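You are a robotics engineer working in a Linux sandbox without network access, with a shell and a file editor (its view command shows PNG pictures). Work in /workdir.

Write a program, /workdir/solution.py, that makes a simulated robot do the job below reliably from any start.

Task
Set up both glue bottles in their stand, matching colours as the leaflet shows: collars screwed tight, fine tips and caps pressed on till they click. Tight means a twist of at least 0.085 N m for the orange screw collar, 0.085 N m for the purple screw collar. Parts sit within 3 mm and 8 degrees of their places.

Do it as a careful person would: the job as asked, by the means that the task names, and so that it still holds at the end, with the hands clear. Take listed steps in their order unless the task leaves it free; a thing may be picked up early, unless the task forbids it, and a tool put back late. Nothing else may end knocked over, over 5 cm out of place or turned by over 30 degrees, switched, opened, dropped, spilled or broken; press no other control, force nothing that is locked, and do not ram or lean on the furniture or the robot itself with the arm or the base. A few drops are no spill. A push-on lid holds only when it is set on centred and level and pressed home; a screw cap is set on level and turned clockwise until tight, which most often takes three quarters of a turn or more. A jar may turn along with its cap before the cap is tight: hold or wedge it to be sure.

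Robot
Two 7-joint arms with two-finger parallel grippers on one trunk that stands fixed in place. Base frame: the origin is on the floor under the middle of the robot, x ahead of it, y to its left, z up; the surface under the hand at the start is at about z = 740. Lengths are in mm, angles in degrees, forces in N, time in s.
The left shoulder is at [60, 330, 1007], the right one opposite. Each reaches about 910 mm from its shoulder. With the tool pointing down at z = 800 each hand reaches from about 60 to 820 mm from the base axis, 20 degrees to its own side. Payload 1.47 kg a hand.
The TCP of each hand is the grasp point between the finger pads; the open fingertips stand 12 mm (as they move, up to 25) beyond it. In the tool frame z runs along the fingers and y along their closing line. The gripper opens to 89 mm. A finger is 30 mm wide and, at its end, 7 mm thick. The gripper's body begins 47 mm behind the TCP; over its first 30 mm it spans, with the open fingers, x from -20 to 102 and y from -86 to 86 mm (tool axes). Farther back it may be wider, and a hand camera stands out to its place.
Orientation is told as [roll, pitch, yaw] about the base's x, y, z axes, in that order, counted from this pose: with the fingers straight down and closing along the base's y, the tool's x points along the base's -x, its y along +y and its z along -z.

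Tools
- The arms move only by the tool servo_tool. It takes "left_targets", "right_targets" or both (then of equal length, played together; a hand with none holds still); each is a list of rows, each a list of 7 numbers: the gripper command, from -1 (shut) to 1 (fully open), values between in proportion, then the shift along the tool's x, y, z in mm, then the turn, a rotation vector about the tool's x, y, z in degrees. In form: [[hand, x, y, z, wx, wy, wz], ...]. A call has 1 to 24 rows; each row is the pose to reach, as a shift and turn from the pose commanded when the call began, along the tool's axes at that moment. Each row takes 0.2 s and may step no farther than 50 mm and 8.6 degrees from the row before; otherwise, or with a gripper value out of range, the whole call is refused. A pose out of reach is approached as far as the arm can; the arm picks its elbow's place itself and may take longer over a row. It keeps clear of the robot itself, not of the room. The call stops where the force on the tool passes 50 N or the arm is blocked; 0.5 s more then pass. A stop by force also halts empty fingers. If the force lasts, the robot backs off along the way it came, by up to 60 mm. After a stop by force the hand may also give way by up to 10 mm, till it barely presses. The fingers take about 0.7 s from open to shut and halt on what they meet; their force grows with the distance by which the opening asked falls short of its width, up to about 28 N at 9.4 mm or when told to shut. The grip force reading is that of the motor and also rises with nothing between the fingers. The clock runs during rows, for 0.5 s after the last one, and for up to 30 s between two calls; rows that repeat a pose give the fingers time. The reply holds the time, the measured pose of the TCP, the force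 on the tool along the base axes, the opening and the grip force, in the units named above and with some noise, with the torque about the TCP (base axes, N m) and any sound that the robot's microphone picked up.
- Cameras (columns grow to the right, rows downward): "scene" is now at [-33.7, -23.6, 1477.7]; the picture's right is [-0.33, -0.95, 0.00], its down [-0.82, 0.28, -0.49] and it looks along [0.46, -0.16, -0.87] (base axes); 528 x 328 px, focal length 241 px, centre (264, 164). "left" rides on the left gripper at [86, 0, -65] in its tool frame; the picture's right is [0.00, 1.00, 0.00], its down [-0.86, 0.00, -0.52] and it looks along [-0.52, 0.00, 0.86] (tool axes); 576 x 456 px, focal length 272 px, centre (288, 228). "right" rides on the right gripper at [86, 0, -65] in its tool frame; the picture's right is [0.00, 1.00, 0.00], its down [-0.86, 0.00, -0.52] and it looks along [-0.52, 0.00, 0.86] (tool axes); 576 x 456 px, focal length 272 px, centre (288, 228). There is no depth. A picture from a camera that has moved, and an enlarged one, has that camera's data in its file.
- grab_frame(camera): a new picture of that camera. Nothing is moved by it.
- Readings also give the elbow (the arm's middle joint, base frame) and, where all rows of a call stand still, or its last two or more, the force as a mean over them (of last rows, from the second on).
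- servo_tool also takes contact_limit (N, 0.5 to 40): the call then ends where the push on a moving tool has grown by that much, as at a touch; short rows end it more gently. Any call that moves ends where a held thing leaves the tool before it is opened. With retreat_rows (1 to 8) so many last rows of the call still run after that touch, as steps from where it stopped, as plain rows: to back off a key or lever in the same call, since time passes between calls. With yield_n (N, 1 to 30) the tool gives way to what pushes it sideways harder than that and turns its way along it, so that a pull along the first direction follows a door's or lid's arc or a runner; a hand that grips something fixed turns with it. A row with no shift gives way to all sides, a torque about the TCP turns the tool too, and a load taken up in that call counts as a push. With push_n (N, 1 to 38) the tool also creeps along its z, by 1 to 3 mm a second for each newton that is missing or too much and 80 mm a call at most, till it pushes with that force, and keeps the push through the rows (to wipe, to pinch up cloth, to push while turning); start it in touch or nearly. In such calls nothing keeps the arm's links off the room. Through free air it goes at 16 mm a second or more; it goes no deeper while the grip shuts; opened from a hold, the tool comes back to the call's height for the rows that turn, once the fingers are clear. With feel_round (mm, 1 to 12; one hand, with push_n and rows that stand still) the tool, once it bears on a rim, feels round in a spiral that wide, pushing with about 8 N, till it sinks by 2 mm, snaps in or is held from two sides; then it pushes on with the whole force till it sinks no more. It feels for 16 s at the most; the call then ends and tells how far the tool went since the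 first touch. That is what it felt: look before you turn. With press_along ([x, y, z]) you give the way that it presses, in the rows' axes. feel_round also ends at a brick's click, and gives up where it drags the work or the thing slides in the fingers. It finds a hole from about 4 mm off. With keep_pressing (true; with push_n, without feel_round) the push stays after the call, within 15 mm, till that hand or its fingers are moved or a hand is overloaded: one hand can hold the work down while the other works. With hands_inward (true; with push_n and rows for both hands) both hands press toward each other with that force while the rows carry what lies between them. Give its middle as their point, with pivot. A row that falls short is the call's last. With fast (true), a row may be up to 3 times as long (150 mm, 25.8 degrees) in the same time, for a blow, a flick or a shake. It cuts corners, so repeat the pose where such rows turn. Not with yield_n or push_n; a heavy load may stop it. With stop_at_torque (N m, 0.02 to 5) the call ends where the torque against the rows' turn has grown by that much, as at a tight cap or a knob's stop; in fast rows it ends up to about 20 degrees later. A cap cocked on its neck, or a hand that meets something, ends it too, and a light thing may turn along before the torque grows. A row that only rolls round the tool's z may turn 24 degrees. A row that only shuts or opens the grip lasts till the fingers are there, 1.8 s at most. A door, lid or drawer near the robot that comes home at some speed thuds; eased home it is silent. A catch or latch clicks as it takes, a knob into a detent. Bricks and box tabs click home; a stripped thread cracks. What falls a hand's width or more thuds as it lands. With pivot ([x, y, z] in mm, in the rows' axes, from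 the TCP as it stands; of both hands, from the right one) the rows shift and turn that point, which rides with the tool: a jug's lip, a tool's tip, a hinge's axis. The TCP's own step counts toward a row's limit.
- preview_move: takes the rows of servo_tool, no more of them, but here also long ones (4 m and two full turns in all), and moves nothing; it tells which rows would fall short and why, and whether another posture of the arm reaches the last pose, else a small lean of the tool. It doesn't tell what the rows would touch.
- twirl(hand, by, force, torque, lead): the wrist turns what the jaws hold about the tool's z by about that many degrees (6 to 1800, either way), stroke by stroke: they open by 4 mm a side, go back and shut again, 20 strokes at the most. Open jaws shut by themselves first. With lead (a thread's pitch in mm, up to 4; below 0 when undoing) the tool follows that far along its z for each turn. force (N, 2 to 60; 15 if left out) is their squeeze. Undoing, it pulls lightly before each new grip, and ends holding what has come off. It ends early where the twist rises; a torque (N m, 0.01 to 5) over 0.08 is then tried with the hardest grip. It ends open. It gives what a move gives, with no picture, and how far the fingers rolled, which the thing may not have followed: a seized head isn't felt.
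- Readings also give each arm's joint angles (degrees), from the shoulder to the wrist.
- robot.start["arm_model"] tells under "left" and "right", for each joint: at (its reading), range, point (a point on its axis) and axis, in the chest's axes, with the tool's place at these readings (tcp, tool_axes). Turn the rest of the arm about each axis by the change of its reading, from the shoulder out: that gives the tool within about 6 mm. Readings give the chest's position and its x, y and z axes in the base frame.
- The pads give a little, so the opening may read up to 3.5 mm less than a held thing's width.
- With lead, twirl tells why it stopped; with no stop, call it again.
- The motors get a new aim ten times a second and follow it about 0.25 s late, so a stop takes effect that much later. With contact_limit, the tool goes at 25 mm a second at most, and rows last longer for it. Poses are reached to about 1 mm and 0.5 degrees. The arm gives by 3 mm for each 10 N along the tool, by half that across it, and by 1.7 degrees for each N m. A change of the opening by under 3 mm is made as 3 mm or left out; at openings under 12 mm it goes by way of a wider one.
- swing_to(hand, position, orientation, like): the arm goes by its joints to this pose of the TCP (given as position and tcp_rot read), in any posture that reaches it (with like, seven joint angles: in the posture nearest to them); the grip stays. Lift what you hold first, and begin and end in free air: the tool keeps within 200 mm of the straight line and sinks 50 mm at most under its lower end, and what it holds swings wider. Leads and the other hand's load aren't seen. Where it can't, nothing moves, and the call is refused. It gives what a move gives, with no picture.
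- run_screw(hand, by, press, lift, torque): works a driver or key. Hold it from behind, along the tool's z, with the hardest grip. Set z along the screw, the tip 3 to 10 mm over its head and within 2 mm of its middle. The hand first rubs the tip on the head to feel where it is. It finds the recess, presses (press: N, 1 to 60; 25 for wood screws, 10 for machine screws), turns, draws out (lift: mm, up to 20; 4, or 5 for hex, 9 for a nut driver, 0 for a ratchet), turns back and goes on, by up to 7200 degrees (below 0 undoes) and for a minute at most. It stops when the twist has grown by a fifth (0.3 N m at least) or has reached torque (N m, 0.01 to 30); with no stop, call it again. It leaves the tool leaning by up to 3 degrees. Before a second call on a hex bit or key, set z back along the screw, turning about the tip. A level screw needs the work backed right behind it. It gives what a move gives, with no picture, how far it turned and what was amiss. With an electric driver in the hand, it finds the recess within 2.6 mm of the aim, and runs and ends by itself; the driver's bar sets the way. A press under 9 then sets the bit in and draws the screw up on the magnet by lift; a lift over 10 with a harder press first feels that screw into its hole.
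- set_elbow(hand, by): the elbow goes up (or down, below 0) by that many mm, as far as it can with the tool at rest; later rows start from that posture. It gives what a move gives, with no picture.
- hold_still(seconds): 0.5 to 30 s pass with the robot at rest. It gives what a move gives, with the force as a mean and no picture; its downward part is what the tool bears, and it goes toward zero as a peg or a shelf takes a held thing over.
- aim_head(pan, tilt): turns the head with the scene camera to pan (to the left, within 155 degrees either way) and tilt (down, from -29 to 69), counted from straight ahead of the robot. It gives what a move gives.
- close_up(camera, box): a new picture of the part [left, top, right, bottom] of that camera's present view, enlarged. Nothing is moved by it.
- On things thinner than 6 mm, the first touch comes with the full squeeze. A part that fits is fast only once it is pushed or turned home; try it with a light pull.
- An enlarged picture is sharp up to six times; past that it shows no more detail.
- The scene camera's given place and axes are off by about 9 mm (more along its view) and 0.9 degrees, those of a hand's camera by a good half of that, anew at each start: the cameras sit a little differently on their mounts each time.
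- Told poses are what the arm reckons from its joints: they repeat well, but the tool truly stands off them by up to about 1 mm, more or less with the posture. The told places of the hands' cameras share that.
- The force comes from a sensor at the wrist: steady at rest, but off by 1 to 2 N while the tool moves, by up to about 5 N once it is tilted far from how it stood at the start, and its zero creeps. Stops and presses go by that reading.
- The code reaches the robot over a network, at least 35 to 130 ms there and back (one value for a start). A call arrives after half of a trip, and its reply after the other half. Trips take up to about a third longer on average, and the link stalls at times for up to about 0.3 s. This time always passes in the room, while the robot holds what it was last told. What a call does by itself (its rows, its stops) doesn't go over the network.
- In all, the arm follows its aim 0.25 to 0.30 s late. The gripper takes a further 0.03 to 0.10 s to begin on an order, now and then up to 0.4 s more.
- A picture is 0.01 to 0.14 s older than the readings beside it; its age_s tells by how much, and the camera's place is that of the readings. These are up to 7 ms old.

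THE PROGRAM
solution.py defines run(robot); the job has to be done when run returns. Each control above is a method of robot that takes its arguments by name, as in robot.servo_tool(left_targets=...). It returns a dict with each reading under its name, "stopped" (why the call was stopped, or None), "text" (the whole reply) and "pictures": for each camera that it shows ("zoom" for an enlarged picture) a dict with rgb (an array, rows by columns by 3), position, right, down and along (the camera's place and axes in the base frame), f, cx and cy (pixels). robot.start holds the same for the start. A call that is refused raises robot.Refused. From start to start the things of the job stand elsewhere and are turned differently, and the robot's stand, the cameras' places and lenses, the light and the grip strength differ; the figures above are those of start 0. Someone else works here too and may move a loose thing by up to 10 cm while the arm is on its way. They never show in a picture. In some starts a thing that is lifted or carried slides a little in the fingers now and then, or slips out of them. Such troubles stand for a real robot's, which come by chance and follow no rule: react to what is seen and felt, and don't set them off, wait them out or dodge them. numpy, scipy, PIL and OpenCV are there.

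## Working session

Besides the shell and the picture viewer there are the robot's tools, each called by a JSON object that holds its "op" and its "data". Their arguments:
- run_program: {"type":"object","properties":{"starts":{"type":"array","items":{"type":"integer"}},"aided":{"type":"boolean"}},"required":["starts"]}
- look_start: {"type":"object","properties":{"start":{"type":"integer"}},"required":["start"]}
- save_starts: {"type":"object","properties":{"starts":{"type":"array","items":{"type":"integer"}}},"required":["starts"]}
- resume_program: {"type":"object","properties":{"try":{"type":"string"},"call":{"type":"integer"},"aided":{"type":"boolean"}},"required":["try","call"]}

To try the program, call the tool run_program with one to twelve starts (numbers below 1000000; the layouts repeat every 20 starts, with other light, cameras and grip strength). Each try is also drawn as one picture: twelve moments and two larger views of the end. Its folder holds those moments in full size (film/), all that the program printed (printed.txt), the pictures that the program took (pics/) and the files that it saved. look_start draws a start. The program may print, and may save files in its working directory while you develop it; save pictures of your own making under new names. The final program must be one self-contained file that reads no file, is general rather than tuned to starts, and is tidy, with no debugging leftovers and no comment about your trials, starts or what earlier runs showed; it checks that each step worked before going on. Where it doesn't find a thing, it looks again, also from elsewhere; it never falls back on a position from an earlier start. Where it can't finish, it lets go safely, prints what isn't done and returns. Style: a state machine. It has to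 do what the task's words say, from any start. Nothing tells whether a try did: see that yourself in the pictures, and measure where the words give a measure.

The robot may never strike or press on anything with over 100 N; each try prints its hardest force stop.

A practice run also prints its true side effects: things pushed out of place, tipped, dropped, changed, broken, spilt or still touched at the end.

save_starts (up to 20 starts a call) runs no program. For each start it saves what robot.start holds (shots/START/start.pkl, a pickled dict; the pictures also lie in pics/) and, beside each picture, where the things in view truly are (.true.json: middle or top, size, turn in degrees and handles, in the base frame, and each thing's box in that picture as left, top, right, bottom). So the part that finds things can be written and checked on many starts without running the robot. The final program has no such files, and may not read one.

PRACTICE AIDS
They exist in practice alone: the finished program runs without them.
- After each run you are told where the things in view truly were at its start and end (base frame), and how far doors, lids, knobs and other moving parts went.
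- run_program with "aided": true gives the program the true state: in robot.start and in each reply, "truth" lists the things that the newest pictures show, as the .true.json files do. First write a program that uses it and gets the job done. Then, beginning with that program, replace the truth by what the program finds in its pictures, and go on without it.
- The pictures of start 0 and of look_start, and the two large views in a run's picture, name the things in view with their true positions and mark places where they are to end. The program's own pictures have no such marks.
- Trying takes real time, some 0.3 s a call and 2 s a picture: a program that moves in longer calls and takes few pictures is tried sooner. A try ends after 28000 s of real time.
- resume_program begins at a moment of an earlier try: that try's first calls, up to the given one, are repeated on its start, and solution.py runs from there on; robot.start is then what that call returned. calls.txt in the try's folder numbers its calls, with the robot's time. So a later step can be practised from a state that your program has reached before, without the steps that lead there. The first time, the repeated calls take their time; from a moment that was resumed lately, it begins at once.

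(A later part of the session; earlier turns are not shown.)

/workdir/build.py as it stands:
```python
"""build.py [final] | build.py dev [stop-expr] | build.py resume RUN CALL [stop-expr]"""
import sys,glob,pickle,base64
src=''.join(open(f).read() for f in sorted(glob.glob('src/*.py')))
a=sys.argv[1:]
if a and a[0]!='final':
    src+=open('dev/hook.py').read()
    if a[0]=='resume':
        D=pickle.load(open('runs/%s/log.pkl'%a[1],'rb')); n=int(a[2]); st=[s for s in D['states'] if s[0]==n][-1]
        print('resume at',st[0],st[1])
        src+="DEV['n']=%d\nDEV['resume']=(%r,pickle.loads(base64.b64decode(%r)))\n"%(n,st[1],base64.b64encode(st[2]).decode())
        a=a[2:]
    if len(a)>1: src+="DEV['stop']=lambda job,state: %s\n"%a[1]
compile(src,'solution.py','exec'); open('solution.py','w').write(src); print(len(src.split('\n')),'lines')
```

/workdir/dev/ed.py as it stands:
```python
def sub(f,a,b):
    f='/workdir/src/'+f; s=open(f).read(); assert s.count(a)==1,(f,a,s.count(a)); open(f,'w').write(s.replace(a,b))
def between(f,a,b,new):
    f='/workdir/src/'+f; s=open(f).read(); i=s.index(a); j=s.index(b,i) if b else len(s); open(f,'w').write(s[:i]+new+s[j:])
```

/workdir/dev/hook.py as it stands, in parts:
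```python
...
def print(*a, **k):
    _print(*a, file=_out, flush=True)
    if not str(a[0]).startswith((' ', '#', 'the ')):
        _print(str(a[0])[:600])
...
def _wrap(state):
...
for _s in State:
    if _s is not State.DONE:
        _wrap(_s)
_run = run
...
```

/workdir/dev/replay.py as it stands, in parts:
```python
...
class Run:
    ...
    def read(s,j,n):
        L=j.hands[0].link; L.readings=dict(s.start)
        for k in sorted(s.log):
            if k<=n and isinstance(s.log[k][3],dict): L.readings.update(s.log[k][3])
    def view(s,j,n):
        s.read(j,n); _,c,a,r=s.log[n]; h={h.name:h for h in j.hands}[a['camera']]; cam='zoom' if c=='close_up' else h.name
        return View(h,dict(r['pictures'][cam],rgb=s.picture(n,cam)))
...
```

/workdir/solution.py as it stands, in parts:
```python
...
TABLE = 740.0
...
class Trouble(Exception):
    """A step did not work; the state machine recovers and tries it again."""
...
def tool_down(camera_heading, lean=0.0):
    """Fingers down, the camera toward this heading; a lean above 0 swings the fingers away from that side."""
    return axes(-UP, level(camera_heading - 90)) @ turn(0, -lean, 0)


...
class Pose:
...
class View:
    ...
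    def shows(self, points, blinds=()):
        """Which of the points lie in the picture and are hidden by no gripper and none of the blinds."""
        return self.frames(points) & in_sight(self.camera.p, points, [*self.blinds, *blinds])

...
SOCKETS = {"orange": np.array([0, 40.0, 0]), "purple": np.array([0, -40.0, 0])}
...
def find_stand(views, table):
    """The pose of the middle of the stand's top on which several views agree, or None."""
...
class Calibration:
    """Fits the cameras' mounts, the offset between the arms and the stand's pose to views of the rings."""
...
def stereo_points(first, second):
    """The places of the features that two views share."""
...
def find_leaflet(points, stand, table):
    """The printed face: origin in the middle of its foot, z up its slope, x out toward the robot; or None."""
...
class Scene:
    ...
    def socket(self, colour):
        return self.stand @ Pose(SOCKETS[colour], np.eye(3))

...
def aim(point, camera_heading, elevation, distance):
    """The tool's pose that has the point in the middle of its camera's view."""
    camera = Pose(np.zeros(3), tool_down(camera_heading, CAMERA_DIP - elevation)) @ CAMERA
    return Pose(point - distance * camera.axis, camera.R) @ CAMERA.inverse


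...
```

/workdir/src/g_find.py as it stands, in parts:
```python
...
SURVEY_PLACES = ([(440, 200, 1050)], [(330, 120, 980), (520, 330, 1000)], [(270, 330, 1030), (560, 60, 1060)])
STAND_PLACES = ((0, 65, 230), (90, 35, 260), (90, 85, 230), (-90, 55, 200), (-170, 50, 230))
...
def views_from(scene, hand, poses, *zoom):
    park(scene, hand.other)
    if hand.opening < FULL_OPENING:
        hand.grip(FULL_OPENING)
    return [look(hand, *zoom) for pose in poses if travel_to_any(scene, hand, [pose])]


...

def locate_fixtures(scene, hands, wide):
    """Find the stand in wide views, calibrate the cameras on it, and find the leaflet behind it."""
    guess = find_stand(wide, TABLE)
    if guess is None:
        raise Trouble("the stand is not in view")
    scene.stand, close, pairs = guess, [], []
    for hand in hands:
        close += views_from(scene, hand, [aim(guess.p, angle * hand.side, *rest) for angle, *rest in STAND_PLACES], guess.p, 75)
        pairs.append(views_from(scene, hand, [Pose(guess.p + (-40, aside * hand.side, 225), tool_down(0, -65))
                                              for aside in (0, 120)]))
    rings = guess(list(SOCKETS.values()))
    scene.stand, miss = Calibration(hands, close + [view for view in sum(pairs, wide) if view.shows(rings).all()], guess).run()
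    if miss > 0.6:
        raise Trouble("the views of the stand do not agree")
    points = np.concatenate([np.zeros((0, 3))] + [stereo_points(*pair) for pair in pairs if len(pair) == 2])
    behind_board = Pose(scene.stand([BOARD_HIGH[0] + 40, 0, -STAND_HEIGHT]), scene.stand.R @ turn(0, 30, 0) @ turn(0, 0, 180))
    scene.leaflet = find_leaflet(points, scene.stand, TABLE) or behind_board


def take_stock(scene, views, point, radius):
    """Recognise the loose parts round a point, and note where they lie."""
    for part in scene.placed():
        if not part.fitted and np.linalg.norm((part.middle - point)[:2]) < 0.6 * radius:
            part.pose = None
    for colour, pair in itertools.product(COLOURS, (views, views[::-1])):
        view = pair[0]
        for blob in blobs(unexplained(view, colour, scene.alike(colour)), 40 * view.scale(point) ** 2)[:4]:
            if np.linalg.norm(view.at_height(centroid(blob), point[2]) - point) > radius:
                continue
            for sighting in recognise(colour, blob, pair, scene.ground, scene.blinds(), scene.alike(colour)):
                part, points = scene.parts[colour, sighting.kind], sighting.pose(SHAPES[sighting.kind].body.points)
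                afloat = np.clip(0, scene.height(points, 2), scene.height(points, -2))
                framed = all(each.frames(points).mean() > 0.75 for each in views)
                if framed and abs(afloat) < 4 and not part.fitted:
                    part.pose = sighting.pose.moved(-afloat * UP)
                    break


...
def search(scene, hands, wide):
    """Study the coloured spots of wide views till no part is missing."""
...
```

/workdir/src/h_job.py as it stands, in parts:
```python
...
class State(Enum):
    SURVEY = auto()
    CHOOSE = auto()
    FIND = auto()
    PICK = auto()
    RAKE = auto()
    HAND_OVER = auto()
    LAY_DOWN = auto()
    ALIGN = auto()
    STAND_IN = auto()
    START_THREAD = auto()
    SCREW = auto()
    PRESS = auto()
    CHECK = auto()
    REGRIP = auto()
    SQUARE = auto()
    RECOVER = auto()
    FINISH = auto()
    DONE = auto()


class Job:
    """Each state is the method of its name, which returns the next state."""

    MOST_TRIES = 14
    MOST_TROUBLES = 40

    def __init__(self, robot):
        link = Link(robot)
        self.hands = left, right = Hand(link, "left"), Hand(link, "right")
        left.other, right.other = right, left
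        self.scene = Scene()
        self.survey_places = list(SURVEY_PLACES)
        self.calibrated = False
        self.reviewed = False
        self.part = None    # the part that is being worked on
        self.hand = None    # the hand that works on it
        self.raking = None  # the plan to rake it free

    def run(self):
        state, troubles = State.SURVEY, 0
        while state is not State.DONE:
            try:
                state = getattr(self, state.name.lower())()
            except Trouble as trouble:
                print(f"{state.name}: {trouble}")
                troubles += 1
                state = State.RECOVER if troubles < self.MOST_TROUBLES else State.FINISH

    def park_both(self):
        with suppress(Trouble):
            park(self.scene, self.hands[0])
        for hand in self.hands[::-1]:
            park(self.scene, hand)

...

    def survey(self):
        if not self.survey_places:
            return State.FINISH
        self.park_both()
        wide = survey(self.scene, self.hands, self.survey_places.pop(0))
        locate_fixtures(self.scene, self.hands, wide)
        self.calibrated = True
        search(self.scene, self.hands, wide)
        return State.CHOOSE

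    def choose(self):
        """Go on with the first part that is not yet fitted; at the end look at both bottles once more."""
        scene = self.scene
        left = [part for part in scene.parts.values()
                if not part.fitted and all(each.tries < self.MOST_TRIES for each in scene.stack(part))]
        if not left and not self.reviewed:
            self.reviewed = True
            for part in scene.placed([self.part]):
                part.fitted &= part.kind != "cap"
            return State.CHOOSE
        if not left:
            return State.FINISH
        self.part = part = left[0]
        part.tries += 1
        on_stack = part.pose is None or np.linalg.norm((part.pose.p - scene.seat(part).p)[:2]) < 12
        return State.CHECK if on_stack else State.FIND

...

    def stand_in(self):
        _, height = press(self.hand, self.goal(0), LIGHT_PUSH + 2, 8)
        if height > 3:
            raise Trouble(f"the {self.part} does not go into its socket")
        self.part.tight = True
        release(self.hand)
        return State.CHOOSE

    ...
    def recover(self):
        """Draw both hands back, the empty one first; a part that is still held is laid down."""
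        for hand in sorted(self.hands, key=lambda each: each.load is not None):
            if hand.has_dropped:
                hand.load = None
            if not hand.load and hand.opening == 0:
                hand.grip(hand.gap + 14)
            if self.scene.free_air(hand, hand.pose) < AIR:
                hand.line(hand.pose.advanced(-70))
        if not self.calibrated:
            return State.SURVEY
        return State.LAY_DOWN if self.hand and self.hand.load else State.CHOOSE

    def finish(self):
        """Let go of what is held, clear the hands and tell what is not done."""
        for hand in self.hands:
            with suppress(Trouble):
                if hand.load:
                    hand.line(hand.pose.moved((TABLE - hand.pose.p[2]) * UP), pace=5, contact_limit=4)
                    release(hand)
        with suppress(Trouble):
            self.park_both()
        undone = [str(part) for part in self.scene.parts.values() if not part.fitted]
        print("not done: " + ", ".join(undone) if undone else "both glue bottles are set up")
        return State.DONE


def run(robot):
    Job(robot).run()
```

```bash
cd /workdir && python - <<'E'
exec(open('dev/ed.py').read())
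between('g_find.py','def locate_fixtures','def take_stock','''def locate_fixtures(scene, hands, wide, farther):
    """Find the stand in wide views, calibrate the cameras on it, and find the leaflet behind it."""
    guess = find_stand(wide, TABLE)
    if guess is None:
        raise Trouble("the stand is not in view")
    scene.stand, close, pairs = guess, [], []
    for hand in hands:
        close += views_from(scene, hand, [aim(guess.p, angle * hand.side, elevation, distance + farther)
                                          for angle, elevation, distance in STAND_PLACES], guess.p, 75)
        pairs.append(views_from(scene, hand, [Pose(guess.p + (-40 - farther, aside * hand.side, 225), tool_down(0, -65))
                                              for aside in (0, 120)]))
    rings = guess(list(SOCKETS.values()))
    others = [view for view in sum(pairs, wide) if view.shows(rings).all()]
    scene.stand, miss = Calibration(hands, close + others, guess).run()
    if not miss < 0.6:
        raise Trouble("the views of the stand do not agree")
    points = np.concatenate([np.zeros((0, 3))] + [stereo_points(*pair) for pair in pairs if len(pair) == 2])
    scene.leaflet = find_leaflet(points, scene.stand, TABLE)
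    if scene.leaflet is None:
        raise Trouble("the leaflet is not in view")


''')
between('h_job.py','    def survey(self):','    def choose','''    def survey(self):
        """Find the stand, the leaflet and the loose parts; each new survey looks from other places."""
        done, self.surveys = self.surveys, self.surveys + 1
        if done == len(SURVEY_PLACES):
            return State.FINISH
        self.park_both()
        wide = survey(self.scene, self.hands, SURVEY_PLACES[done])
        locate_fixtures(self.scene, self.hands, wide, farther=30 * done)
        search(self.scene, self.hands, wide)
        return State.CHOOSE

''')
sub('h_job.py','''        self.survey_places = list(SURVEY_PLACES)
        self.calibrated = False
''','''        self.surveys = 0
''')
sub('h_job.py','        if not self.calibrated:\n','        if self.scene.leaflet is None:\n')
sub('h_job.py','    DONE = auto()\n','')
between('h_job.py','    def run(self):','    def park_both','''    def run(self):
        state, troubles = State.SURVEY, 0
        while state is not State.FINISH:
            try:
                state = getattr(self, state.name.lower())()
            except (Trouble, ValueError, cv2.error) as trouble:
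                print(f"{state.name}: {trouble}")
                troubles += 1
                state = State.RECOVER if troubles < self.MOST_TROUBLES else State.FINISH
        self.finish()

''')
sub('h_job.py','''are set up")
        return State.DONE
''','''are set up")
''')
sub('h_job.py','''    """Each state is the method of its name, which returns the next state."""''','''    """Each state is the method of its name, which returns the next state; FINISH is the last."""''')
sub('h_job.py','''    def stand_in(self):
''','''    def stand_in(self):
        """Lower the bottle to the floor of its socket."""
''')
h=open('dev/hook.py').read()
h=h.replace("            return State.DONE\n","            return State.FINISH\n").replace("    if _s is not State.DONE:\n        _wrap(_s)","    _wrap(_s)")
open('dev/hook.py','w').write(h)
E
python build.py final && python -m pyflakes solution.py 2>/dev/null; awk 'length>125' solution.py | wc -l; python - <<'E'
import ast,re
s=open('/workdir/solution.py').read(); t=ast.parse(s)
names=[n.name for n in ast.walk(t) if isinstance(n,(ast.FunctionDef,ast.ClassDef))]+[x.id for n in t.body if isinstance(n,ast.Assign) for tt in n.targets for x in ast.walk(tt) if isinstance(x,ast.Name)]
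print('used once:',[n for n in names if len(re.findall(r'\b%s\b'%n,s,re.I if n.islower() else 0))<2 and not n.startswith('__')])
E
python build.py dev
```

```text
1860 lines
1
used once: []
1975 lines
```

{"op": "run_program", "data": {"starts": [106,108,110,111,112,113,115,118,102,114,119,117], "aided": true}}

```text
start 106: the program ran to its end; ended at 1297 s after 905 calls; force stops 0; side effects: none; picture: runs/037_start106/film.png
truly, at the start (base frame, mm): orange label glue bottle middle [641.0, -72.0, 778.0], turned -98.0 degrees; purple label glue bottle middle [568.0, 409.0, 787.0], turned 75.0 degrees; orange screw collar middle [399.0, 304.0, 761.0], turned -143.0 degrees; orange fine tip middle [395.0, 377.0, 756.0], turned -48.0 degrees; orange tall cap middle [407.0, -97.0, 756.0], turned 34.0 degrees; purple screw collar middle [448.0, -222.0, 752.0], turned 64.0 degrees; purple fine tip middle [376.0, -106.0, 756.0], turned -61.0 degrees; purple tall cap middle [386.0, 176.0, 756.0], turned 41.0 degrees; glue bottle stand middle [530.0, 130.0, 763.0], turned -90.0 degrees; glue parts board middle [495.0, 130.0, 749.0], turned -90.0 degrees; foam sticker f middle [640.0, -373.0, 754.0], turned -90.0 degrees; glue bottle leaflet middle [791.0, 19.0, 873.0], turned -95.0 degrees
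truly, at the end (base frame, mm): orange label glue bottle middle [529.0, 170.0, 793.0], turned 90.0 degrees; purple label glue bottle middle [530.0, 89.0, 793.0], turned 92.0 degrees; orange screw collar middle [529.0, 170.0, 832.0], turned -134.0 degrees; orange fine tip middle [529.0, 170.0, 854.0], turned -120.0 degrees; orange tall cap middle [529.0, 170.0, 862.0], turned -161.0 degrees; purple screw collar middle [530.0, 89.0, 832.0], turned 55.0 degrees; purple fine tip middle [530.0, 89.0, 854.0], turned -17.0 degrees; purple tall cap middle [530.0, 89.0, 862.0], turned 12.0 degrees; foam sticker o middle [640.0, -505.0, 754.0], turned -90.0 degrees
PICK: the orange tip is not where it was
both glue bottles are set up

start 108: the program ran to its end; ended at 1172 s after 853 calls; force stops 0; side effects: none; picture: runs/037_start108/film.png
truly, at the start (base frame, mm): orange label glue bottle middle [521.0, -84.0, 787.0], turned -59.0 degrees; purple label glue bottle middle [562.0, 255.0, 778.0], turned -89.0 degrees; orange screw collar middle [229.0, 5.0, 752.0], turned 74.0 degrees; orange fine tip middle [328.0, 304.0, 756.0], turned 26.0 degrees; orange tall cap middle [355.0, -111.0, 756.0], turned -75.0 degrees; purple screw collar middle [294.0, 12.0, 761.0], turned 119.0 degrees; purple fine tip middle [320.0, -177.0, 756.0], turned 16.0 degrees; purple tall cap middle [266.0, 232.0, 756.0], turned 57.0 degrees; glue bottle stand middle [430.0, 80.0, 763.0], turned -90.0 degrees; glue parts board middle [395.0, 80.0, 749.0], turned -90.0 degrees; glue bottle leaflet middle [689.0, -12.0, 873.0], turned -99.0 degrees; foam sticker f middle [540.0, -423.0, 754.0], turned -90.0 degrees; foam sticker p middle [618.0, -423.0, 754.0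], turned -90.0 degrees
truly, at the end (base frame, mm): orange label glue bottle middle [430.0, 120.0, 793.0], turned -90.0 degrees; purple label glue bottle middle [429.0, 39.0, 793.0], turned 91.0 degrees; orange screw collar middle [430.0, 120.0, 832.0], turned 144.0 degrees; orange fine tip middle [430.0, 120.0, 854.0], turned 19.0 degrees; orange tall cap middle [430.0, 120.0, 862.0], turned -15.0 degrees; purple screw collar middle [429.0, 39.0, 832.0], turned 174.0 degrees; purple fine tip middle [429.0, 39.0, 854.0], turned -110.0 degrees; purple tall cap middle [429.0, 39.0, 862.0], turned 165.0 degrees; foam sticker o middle [540.0, -555.0, 754.0], turned -90.0 degrees; red foam heart middle [537.0, -489.0, 754.0], turned -90.0 degrees; foam sticker f middle [540.0, -423.0, 754.0], turned -90.0 degrees; foam sticker n middle [618.0, -555.0, 754.0], turned -90.0 degrees; foam sticker c middle [618.0, -489.0, 754.0], turned -90.0 degrees; foam sticker p middle [618.0, -423.0, 754.0], turned -90.0 degrees
PICK: the purple tip is not where it was
both glue bottles are set up

start 110: the program ran to its end; ended at 1264 s after 894 calls; force stops 0; side effects: none; picture: runs/037_start110/film.png
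truly, at the start (base frame, mm): orange label glue bottle middle [578.0, -176.0, 787.0], turned 60.0 degrees; purple label glue bottle middle [603.0, 227.0, 787.0], turned 150.0 degrees; orange screw collar middle [372.0, 84.0, 761.0], turned -143.0 degrees; orange fine tip middle [405.0, 161.0, 756.0], turned -131.0 degrees; orange tall cap middle [495.0, -132.0, 756.0], turned 80.0 degrees; purple screw collar middle [498.0, -174.0, 761.0], turned -136.0 degrees; purple fine tip middle [424.0, -263.0, 749.0], turned -138.0 degrees; purple tall cap middle [394.0, 287.0, 756.0], turned 73.0 degrees; glue bottle stand middle [530.0, 30.0, 763.0], turned -90.0 degrees; glue parts board middle [495.0, 30.0, 749.0], turned -90.0 degrees; foam sticker f middle [640.0, -473.0, 754.0], turned -90.0 degrees; red foam heart middle [637.0, -539.0, 754.0], turned -90.0 degrees; foam sticker p middle [718.0, -473.0, 754.0], turned -90.0 degrees
truly, at the end (base frame, mm): orange label glue bottle middle [531.0, 70.0, 793.0], turned -89.0 degrees; purple label glue bottle middle [531.0, -10.0, 793.0], turned -91.0 degrees; orange screw collar middle [531.0, 70.0, 832.0], turned -98.0 degrees; orange fine tip middle [531.0, 70.0, 854.0], turned -15.0 degrees; orange tall cap middle [531.0, 70.0, 862.0], turned 15.0 degrees; purple screw collar middle [531.0, -10.0, 832.0], turned 171.0 degrees; purple fine tip middle [531.0, -10.0, 854.0], turned -22.0 degrees; purple tall cap middle [531.0, -10.0, 862.0], turned 13.0 degrees; red foam heart middle [637.0, -539.0, 754.0], turned -90.0 degrees; foam sticker o middle [640.0, -605.0, 754.0], turned -90.0 degrees; foam sticker f middle [640.0, -473.0, 754.0], turned -90.0 degrees
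both glue bottles are set up

start 111: the program ran to its end; ended at 1503 s after 1050 calls; force stops 0; side effects: none; picture: runs/037_start111/film.png
truly, at the start (base frame, mm): orange label glue bottle middle [567.0, 76.0, 787.0], turned -60.0 degrees; purple label glue bottle middle [567.0, 232.0, 787.0], turned -1.0 degrees; orange screw collar middle [456.0, 346.0, 761.0], turned -23.0 degrees; orange tall cap middle [359.0, -75.0, 756.0], turned 102.0 degrees; purple screw collar middle [337.0, -208.0, 761.0], turned 13.0 degrees; purple fine tip middle [439.0, -112.0, 756.0], turned -2.0 degrees; purple tall cap middle [337.0, 154.0, 756.0], turned 124.0 degrees; glue bottle stand middle [480.0, 80.0, 763.0], turned -90.0 degrees; glue parts board middle [445.0, 80.0, 749.0], turned -90.0 degrees; glue bottle leaflet middle [770.0, 32.0, 873.0], turned -105.0 degrees; foam sticker f middle [590.0, -423.0, 754.0], turned -90.0 degrees
truly, at the end (base frame, mm): orange label glue bottle middle [479.0, 120.0, 793.0], turned 90.0 degrees; purple label glue bottle middle [480.0, 40.0, 793.0], turned 90.0 degrees; orange screw collar middle [479.0, 120.0, 832.0], turned -23.0 degrees; orange fine tip middle [479.0, 120.0, 854.0], turned 14.0 degrees; orange tall cap middle [479.0, 120.0, 862.0], turned -23.0 degrees; purple screw collar middle [480.0, 40.0, 832.0], turned -10.0 degrees; purple fine tip middle [480.0, 40.0, 854.0], turned -18.0 degrees; purple tall cap middle [480.0, 40.0, 862.0], turned 16.0 degrees; foam sticker o middle [590.0, -555.0, 754.0], turned -90.0 degrees; red foam heart middle [587.0, -489.0, 754.0], turned -90.0 degrees; foam sticker f middle [590.0, -423.0, 754.0], turned -90.0 degrees
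ALIGN: the orange tip slipped out
ALIGN: the orange cap slipped out
both glue bottles are set up

start 112: the program ran to its end; ended at 1347 s after 946 calls; force stops 0; side effects: none; picture: runs/037_start112/film.png
truly, at the start (base frame, mm): orange label glue bottle middle [646.0, 2.0, 778.0], turned 79.0 degrees; purple label glue bottle middle [624.0, 78.0, 787.0], turned 24.0 degrees; orange screw collar middle [509.0, -183.0, 761.0], turned -11.0 degrees; orange fine tip middle [453.0, 258.0, 756.0], turned -49.0 degrees; orange tall cap middle [330.0, -40.0, 747.0], turned -51.0 degrees; purple screw collar middle [406.0, -196.0, 761.0], turned -131.0 degrees; purple fine tip middle [447.0, -208.0, 756.0], turned -35.0 degrees; purple tall cap middle [381.0, 217.0, 756.0], turned 13.0 degrees; glue bottle stand middle [530.0, -20.0, 763.0], turned -90.0 degrees; glue parts board middle [495.0, -20.0, 749.0], turned -90.0 degrees; glue bottle leaflet middle [790.0, 39.0, 873.0], turned -87.0 degrees
truly, at the end (base frame, mm): orange label glue bottle middle [529.0, 20.0, 793.0], turned -88.0 degrees; purple label glue bottle middle [529.0, -60.0, 793.0], turned 91.0 degrees; orange screw collar middle [529.0, 20.0, 832.0], turned -31.0 degrees; orange fine tip middle [529.0, 20.0, 854.0], turned -16.0 degrees; orange tall cap middle [529.0, 20.0, 862.0], turned 54.0 degrees; purple screw collar middle [529.0, -60.0, 832.0], turned -142.0 degrees; purple fine tip middle [529.0, -60.0, 854.0], turned -136.0 degrees; purple tall cap middle [529.0, -60.0, 862.0], turned -14.0 degrees; red foam heart middle [637.0, -589.0, 754.0], turned -90.0 degrees; foam sticker f middle [640.0, -523.0, 754.0], turned -90.0 degrees
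PICK: the purple cap is not where it was
both glue bottles are set up

start 113: the program ran to its end; ended at 1252 s after 899 calls; force stops 0; side effects: none; picture: runs/037_start113/film.png
truly, at the start (base frame, mm): orange label glue bottle middle [505.0, -230.0, 787.0], turned -38.0 degrees; purple label glue bottle middle [561.0, -83.0, 778.0], turned -61.0 degrees; orange screw collar middle [399.0, 369.0, 752.0], turned 177.0 degrees; orange fine tip middle [260.0, 161.0, 756.0], turned -173.0 degrees; orange tall cap middle [316.0, -96.0, 756.0], turned 104.0 degrees; purple screw collar middle [341.0, -319.0, 752.0], turned -151.0 degrees; purple fine tip middle [400.0, -170.0, 756.0], turned 108.0 degrees; purple tall cap middle [318.0, 288.0, 756.0], turned 26.0 degrees; glue bottle stand middle [430.0, 30.0, 763.0], turned -90.0 degrees; glue parts board middle [395.0, 30.0, 749.0], turned -90.0 degrees; glue bottle leaflet middle [708.0, 41.0, 873.0], turned -93.0 degrees
truly, at the end (base frame, mm): orange label glue bottle middle [430.0, 70.0, 793.0], turned -90.0 degrees; purple label glue bottle middle [430.0, -11.0, 793.0], turned -89.0 degrees; orange screw collar middle [430.0, 70.0, 832.0], turned 32.0 degrees; orange fine tip middle [430.0, 70.0, 854.0], turned 17.0 degrees; orange tall cap middle [430.0, 70.0, 862.0], turned -13.0 degrees; purple screw collar middle [430.0, -11.0, 832.0], turned -157.0 degrees; purple fine tip middle [430.0, -11.0, 854.0], turned -16.0 degrees; purple tall cap middle [430.0, -11.0, 862.0], turned 13.0 degrees; red foam heart middle [537.0, -539.0, 754.0], turned -90.0 degrees; foam sticker o middle [540.0, -605.0, 754.0], turned -90.0 degrees; foam sticker f middle [540.0, -473.0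, 754.0], turned -90.0 degrees; foam sticker c middle [618.0, -539.0, 754.0], turned -90.0 degrees; foam sticker n middle [618.0, -605.0, 754.0], turned -90.0 degrees; foam sticker p middle [618.0, -473.0, 754.0], turned -90.0 degrees
PICK: the orange collar is not where it was
both glue bottles are set up

start 115: the program ran to its end; ended at 955 s after 653 calls; force stops 0; side effects: none; picture: runs/037_start115/film.png
truly, at the start (base frame, mm): orange label glue bottle middle [546.0, 145.0, 787.0], turned -23.0 degrees; purple label glue bottle middle [545.0, 211.0, 787.0], turned 108.0 degrees; orange screw collar middle [438.0, 345.0, 761.0], turned -14.0 degrees; orange fine tip middle [333.0, 394.0, 756.0], turned 15.0 degrees; orange tall cap middle [251.0, 153.0, 747.0], turned 152.0 degrees; purple screw collar middle [347.0, -22.0, 761.0], turned -161.0 degrees; purple fine tip middle [417.0, -121.0, 756.0], turned -16.0 degrees; purple tall cap middle [371.0, 340.0, 756.0], turned 28.0 degrees; glue bottle stand middle [480.0, 130.0, 763.0], turned -90.0 degrees; glue parts board middle [445.0, 130.0, 749.0], turned -90.0 degrees; glue bottle leaflet middle [718.0, 233.0, 873.0], turned -91.0 degrees; foam sticker f middle [590.0, -373.0, 754.0], turned -90.0 degrees
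truly, at the end (base frame, mm): orange label glue bottle middle [480.0, 170.0, 793.0], turned 91.0 degrees; purple label glue bottle middle [529.0, 136.0, 761.0], turned 180.0 degrees; orange screw collar middle [480.0, 170.0, 832.0], turned -9.0 degrees; orange fine tip middle [480.0, 170.0, 854.0], turned 17.0 degrees; orange tall cap middle [480.0, 170.0, 862.0], turned 11.0 degrees; purple screw collar middle [347.0, -22.0, 761.0], turned -161.0 degrees; purple fine tip middle [417.0, -123.0, 756.0], turned -77.0 degrees; purple tall cap middle [373.0, 341.0, 756.0], turned 35.0 degrees; foam sticker o middle [590.0, -505.0, 754.0], turned -90.0 degrees; red foam heart middle [587.0, -439.0, 754.0], turned -90.0 degrees; foam sticker f middle [590.0, -373.0, 754.0], turned -90.0 degrees
ALIGN: the purple bottle slipped out
PICK: no grip fits the purple bottle where it is
PICK: no grip fits the purple bottle where it is
PICK: no grip fits the purple bottle where it is
PICK: no grip fits the purple bottle where it is
PICK: no grip fits the purple bottle where it is
PICK: no grip fits the purple bottle where it is
PICK: no grip fits the purple bottle where it is
PICK: no grip fits the purple bottle where it is
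PICK: no grip fits the purple bottle where it is
PICK: no grip fits the purple bottle where it is
PICK: no grip fits the purple bottle where it is
PICK: no grip fits the purple bottle where it is
PICK: no grip fits the purple bottle where it is
not done: purple bottle, purple collar, purple tip, purple cap

start 118: the program ran to its end; ended at 1180 s after 838 calls; force stops 0; side effects: none; picture: runs/037_start118/film.png
truly, at the start (base frame, mm): orange label glue bottle middle [594.0, -106.0, 787.0], turned 133.0 degrees; purple label glue bottle middle [600.0, 242.0, 787.0], turned 2.0 degrees; orange screw collar middle [375.0, 39.0, 761.0], turned 86.0 degrees; orange fine tip middle [432.0, 341.0, 747.0], turned -105.0 degrees; orange tall cap middle [404.0, -108.0, 756.0], turned -20.0 degrees; purple screw collar middle [527.0, -145.0, 761.0], turned 172.0 degrees; purple fine tip middle [362.0, 102.0, 749.0], turned 114.0 degrees; purple tall cap middle [439.0, 179.0, 756.0], turned -70.0 degrees; foam sticker f middle [640.0, -473.0, 754.0], turned -90.0 degrees; foam sticker p middle [718.0, -473.0, 754.0], turned -90.0 degrees; red foam heart middle [637.0, -539.0, 754.0], turned -90.0 degrees; foam sticker r middle [796.0, -473.0, 754.0], turned -90.0 degrees; foam sticker c middle [718.0, -539.0, 754.0], turned -90.0 degrees; glue bottle stand middle [530.0, 30.0, 763.0], turned -90.0 degrees; glue parts board middle [495.0, 30.0, 749.0], turned -90.0 degrees; foam sticker o middle [640.0, -605.0, 754.0], turned -90.0 degrees
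truly, at the end (base frame, mm): orange label glue bottle middle [531.0, 69.0, 793.0], turned 90.0 degrees; purple label glue bottle middle [530.0, -10.0, 793.0], turned 93.0 degrees; orange screw collar middle [531.0, 69.0, 832.0], turned 134.0 degrees; orange fine tip middle [531.0, 69.0, 854.0], turned -1.0 degrees; orange tall cap middle [531.0, 69.0, 862.0], turned 16.0 degrees; purple screw collar middle [530.0, -10.0, 832.0], turned 147.0 degrees; purple fine tip middle [530.0, -10.0, 854.0], turned -20.0 degrees; purple tall cap middle [530.0, -10.0, 862.0], turned 16.0 degrees; red foam heart middle [637.0, -539.0, 754.0], turned -90.0 degrees; foam sticker o middle [640.0, -605.0, 754.0], turned -90.0 degrees
both glue bottles are set up

start 102: the program ran to its end; ended at 1193 s after 859 calls; force stops 0; side effects: none; picture: runs/037_start102/film.png
truly, at the start (base frame, mm): orange label glue bottle middle [493.0, -208.0, 787.0], turned -176.0 degrees; purple label glue bottle middle [500.0, 273.0, 787.0], turned 51.0 degrees; orange screw collar middle [322.0, -49.0, 761.0], turned -166.0 degrees; orange fine tip middle [321.0, 331.0, 756.0], turned -164.0 degrees; orange tall cap middle [361.0, -237.0, 747.0], turned -106.0 degrees; purple screw collar middle [420.0, -97.0, 761.0], turned -144.0 degrees; purple fine tip middle [288.0, 45.0, 756.0], turned 137.0 degrees; purple tall cap middle [271.0, 327.0, 756.0], turned -90.0 degrees; foam sticker f middle [540.0, -423.0, 754.0], turned -90.0 degrees; foam sticker p middle [618.0, -423.0, 754.0], turned -90.0 degrees; foam sticker r middle [696.0, -423.0, 754.0], turned -90.0 degrees; red foam heart middle [537.0, -489.0, 754.0], turned -90.0 degrees; glue bottle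 stand middle [430.0, 80.0, 763.0], turned -90.0 degrees; foam sticker c middle [618.0, -489.0, 754.0], turned -90.0 degrees; glue parts board middle [395.0, 80.0, 749.0], turned -90.0 degrees; foam sticker u middle [696.0, -489.0, 754.0], turned -90.0 degrees
truly, at the end (base frame, mm): orange label glue bottle middle [431.0, 120.0, 793.0], turned 90.0 degrees; purple label glue bottle middle [431.0, 40.0, 793.0], turned 91.0 degrees; orange screw collar middle [431.0, 120.0, 832.0], turned -103.0 degrees; orange fine tip middle [431.0, 120.0, 854.0], turned -21.0 degrees; orange tall cap middle [431.0, 120.0, 862.0], turned 175.0 degrees; purple screw collar middle [431.0, 40.0, 832.0], turned 176.0 degrees; purple fine tip middle [431.0, 40.0, 854.0], turned 17.0 degrees; purple tall cap middle [431.0, 40.0, 862.0], turned -17.0 degrees; foam sticker o middle [540.0, -555.0, 754.0], turned -90.0 degrees; red foam heart middle [537.0, -489.0, 754.0], turned -90.0 degrees; foam sticker f middle [540.0, -423.0, 754.0], turned -90.0 degrees; foam sticker n middle [618.0, -555.0, 754.0], turned -90.0 degrees; foam sticker c middle [618.0, -489.0, 754.0], turned -90.0 degrees; foam sticker p middle [618.0, -423.0, 754.0], turned -90.0 degrees
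both glue bottles are set up

start 114: the program ran to its end; ended at 1672 s after 1169 calls; force stops 1, the hardest at 50 N; side effects: none; picture: runs/037_start114/film.png
truly, at the start (base frame, mm): orange label glue bottle middle [652.0, -135.0, 787.0], turned 18.0 degrees; purple label glue bottle middle [662.0, 125.0, 787.0], turned 154.0 degrees; orange screw collar middle [454.0, 174.0, 761.0], turned 88.0 degrees; orange fine tip middle [560.0, 184.0, 756.0], turned -155.0 degrees; orange tall cap middle [511.0, -222.0, 756.0], turned 78.0 degrees; purple screw collar middle [403.0, -162.0, 756.0], turned -59.0 degrees; purple fine tip middle [398.0, 150.0, 748.0], turned 180.0 degrees; purple tall cap middle [432.0, 72.0, 756.0], turned -154.0 degrees; glue parts board middle [545.0, -20.0, 749.0], turned -90.0 degrees; glue bottle stand middle [580.0, -20.0, 763.0], turned -90.0 degrees
truly, at the end (base frame, mm): orange label glue bottle middle [580.0, 20.0, 793.0], turned -90.0 degrees; purple label glue bottle middle [580.0, -61.0, 793.0], turned -90.0 degrees; orange screw collar middle [580.0, 20.0, 832.0], turned 134.0 degrees; orange fine tip middle [580.0, 20.0, 854.0], turned -71.0 degrees; orange tall cap middle [580.0, 20.0, 862.0], turned 13.0 degrees; purple screw collar middle [580.0, -61.0, 832.0], turned -43.0 degrees; purple fine tip middle [580.0, -61.0, 854.0], turned 168.0 degrees; purple tall cap middle [580.0, -61.0, 862.0], turned -15.0 degrees
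PICK: the orange collar is not where it was
ALIGN: the purple tip slipped out
ALIGN: the purple tip slipped out
both glue bottles are set up

start 119: the program ran to its end; ended at 1216 s after 888 calls; force stops 0; side effects: none; picture: runs/037_start119/film.png
truly, at the start (base frame, mm): orange label glue bottle middle [509.0, -158.0, 787.0], turned 162.0 degrees; purple label glue bottle middle [506.0, 115.0, 787.0], turned -29.0 degrees; orange screw collar middle [282.0, -20.0, 761.0], turned 29.0 degrees; orange fine tip middle [413.0, 232.0, 756.0], turned -160.0 degrees; orange tall cap middle [213.0, -149.0, 747.0], turned 141.0 degrees; purple screw collar middle [278.0, -135.0, 761.0], turned 66.0 degrees; purple fine tip middle [397.0, -335.0, 747.0], turned 168.0 degrees; purple tall cap middle [411.0, 164.0, 756.0], turned 1.0 degrees; glue bottle stand middle [430.0, -20.0, 763.0], turned -90.0 degrees; glue parts board middle [395.0, -20.0, 749.0], turned -90.0 degrees; glue bottle leaflet middle [674.0, -12.0, 873.0], turned -97.0 degrees; foam sticker f middle [540.0, -523.0, 754.0], turned -90.0 degrees; red foam heart middle [537.0, -589.0, 754.0], turned -90.0 degrees; foam sticker p middle [618.0, -523.0, 754.0], turned -90.0 degrees; foam sticker c middle [618.0, -589.0, 754.0], turned -90.0 degrees; foam sticker o middle [540.0, -655.0, 754.0], turned -90.0 degrees
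truly, at the end (base frame, mm): orange label glue bottle middle [431.0, 21.0, 793.0], turned -89.0 degrees; purple label glue bottle middle [431.0, -60.0, 793.0], turned 90.0 degrees; orange screw collar middle [431.0, 21.0, 832.0], turned -22.0 degrees; orange fine tip middle [431.0, 21.0, 854.0], turned 78.0 degrees; orange tall cap middle [431.0, 21.0, 862.0], turned 133.0 degrees; purple screw collar middle [431.0, -60.0, 832.0], turned 32.0 degrees; purple fine tip middle [431.0, -60.0, 854.0], turned -2.0 degrees; purple tall cap middle [431.0, -60.0, 862.0], turned 10.0 degrees; red foam heart middle [537.0, -589.0, 754.0], turned -90.0 degrees; foam sticker f middle [540.0, -523.0, 754.0], turned -90.0 degrees; foam sticker o middle [540.0, -655.0, 754.0], turned -90.0 degrees; foam sticker c middle [618.0, -589.0, 754.0], turned -90.0 degrees; foam sticker p middle [618.0, -523.0, 754.0], turned -90.0 degrees; foam sticker n middle [618.0, -655.0, 754.0], turned -90.0 degrees
both glue bottles are set up

start 117: the program ran to its end; ended at 1200 s after 866 calls; force stops 0; side effects: none; picture: runs/037_start117/film.png
truly, at the start (base frame, mm): orange label glue bottle middle [658.0, -60.0, 787.0], turned 180.0 degrees; purple label glue bottle middle [650.0, 297.0, 778.0], turned 63.0 degrees; orange screw collar middle [455.0, 114.0, 761.0], turned 178.0 degrees; orange fine tip middle [395.0, -29.0, 745.0], turned 176.0 degrees; orange tall cap middle [424.0, -242.0, 756.0], turned 50.0 degrees; purple screw collar middle [401.0, -131.0, 752.0], turned 70.0 degrees; purple fine tip middle [533.0, 145.0, 756.0], turned 73.0 degrees; purple tall cap middle [461.0, 255.0, 756.0], turned -70.0 degrees; glue bottle stand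 middle [580.0, -20.0, 763.0], turned -90.0 degrees; glue parts board middle [545.0, -20.0, 749.0], turned -90.0 degrees; glue bottle leaflet middle [873.0, 62.0, 873.0], turned -94.0 degrees
truly, at the end (base frame, mm): orange label glue bottle middle [580.0, 20.0, 793.0], turned 89.0 degrees; purple label glue bottle middle [579.0, -59.0, 793.0], turned 91.0 degrees; orange screw collar middle [580.0, 20.0, 832.0], turned -150.0 degrees; orange fine tip middle [580.0, 20.0, 854.0], turned 135.0 degrees; orange tall cap middle [580.0, 20.0, 862.0], turned 17.0 degrees; purple screw collar middle [579.0, -59.0, 832.0], turned 72.0 degrees; purple fine tip middle [579.0, -59.0, 854.0], turned 16.0 degrees; purple tall cap middle [579.0, -59.0, 862.0], turned 17.0 degrees
both glue bottles are set up
```

```bash
cd /workdir && ls && ls runs | tail -20 && wc -l src/*.py && cat build.py
```

```text
build.py
dev
lg.py
lg.sh
lg2.py
m.py
mont.py
moved.py
pics
pp.py
q.py
rel.py
runs
shots
solution.py
src
start0
sw.py
t1.py
t10.py
t11.py
t12.py
t13.py
t14.py
t15.py
t16.py
t17.py
t18.py
t2.py
t3.py
t4.py
t5.py
t6.py
t7.py
t8.py
t9.py
tab.py
v
036_start84
036_start85
036_start87
036_start89
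036_start94
036_start96
036_start97
036_start99
037_start102
037_start106
037_start108
037_start110
037_start111
037_start112
037_start113
037_start114
037_start115
037_start117
037_start118
037_start119
  334 src/a_base.py
   79 src/b_view.py
  133 src/c_stand.py
   47 src/d_leaflet.py
  248 src/e_parts.py
  435 src/f_scene.py
  121 src/g_find.py
  462 src/h_job.py
 1859 total
"""build.py [final] | build.py dev [stop-expr] | build.py resume RUN CALL [stop-expr]"""
import sys,glob,pickle,base64
src=''.join(open(f).read() for f in sorted(glob.glob('src/*.py')))
a=sys.argv[1:]
if a and a[0]!='final':
    src+=open('dev/hook.py').read()
    if a[0]=='resume':
        D=pickle.load(open('runs/%s/log.pkl'%a[1],'rb')); n=int(a[2]); st=[s for s in D['states'] if s[0]==n][-1]
        print('resume at',st[0],st[1])
        src+="DEV['n']=%d\nDEV['resume']=(%r,pickle.loads(base64.b64decode(%r)))\n"%(n,st[1],base64.b64encode(st[2]).decode())
        a=a[2:]
    if len(a)>1: src+="DEV['stop']=lambda job,state: %s\n"%a[1]
compile(src,'solution.py','exec'); open('solution.py','w').write(src); print(len(src.split('\n')),'lines')
```

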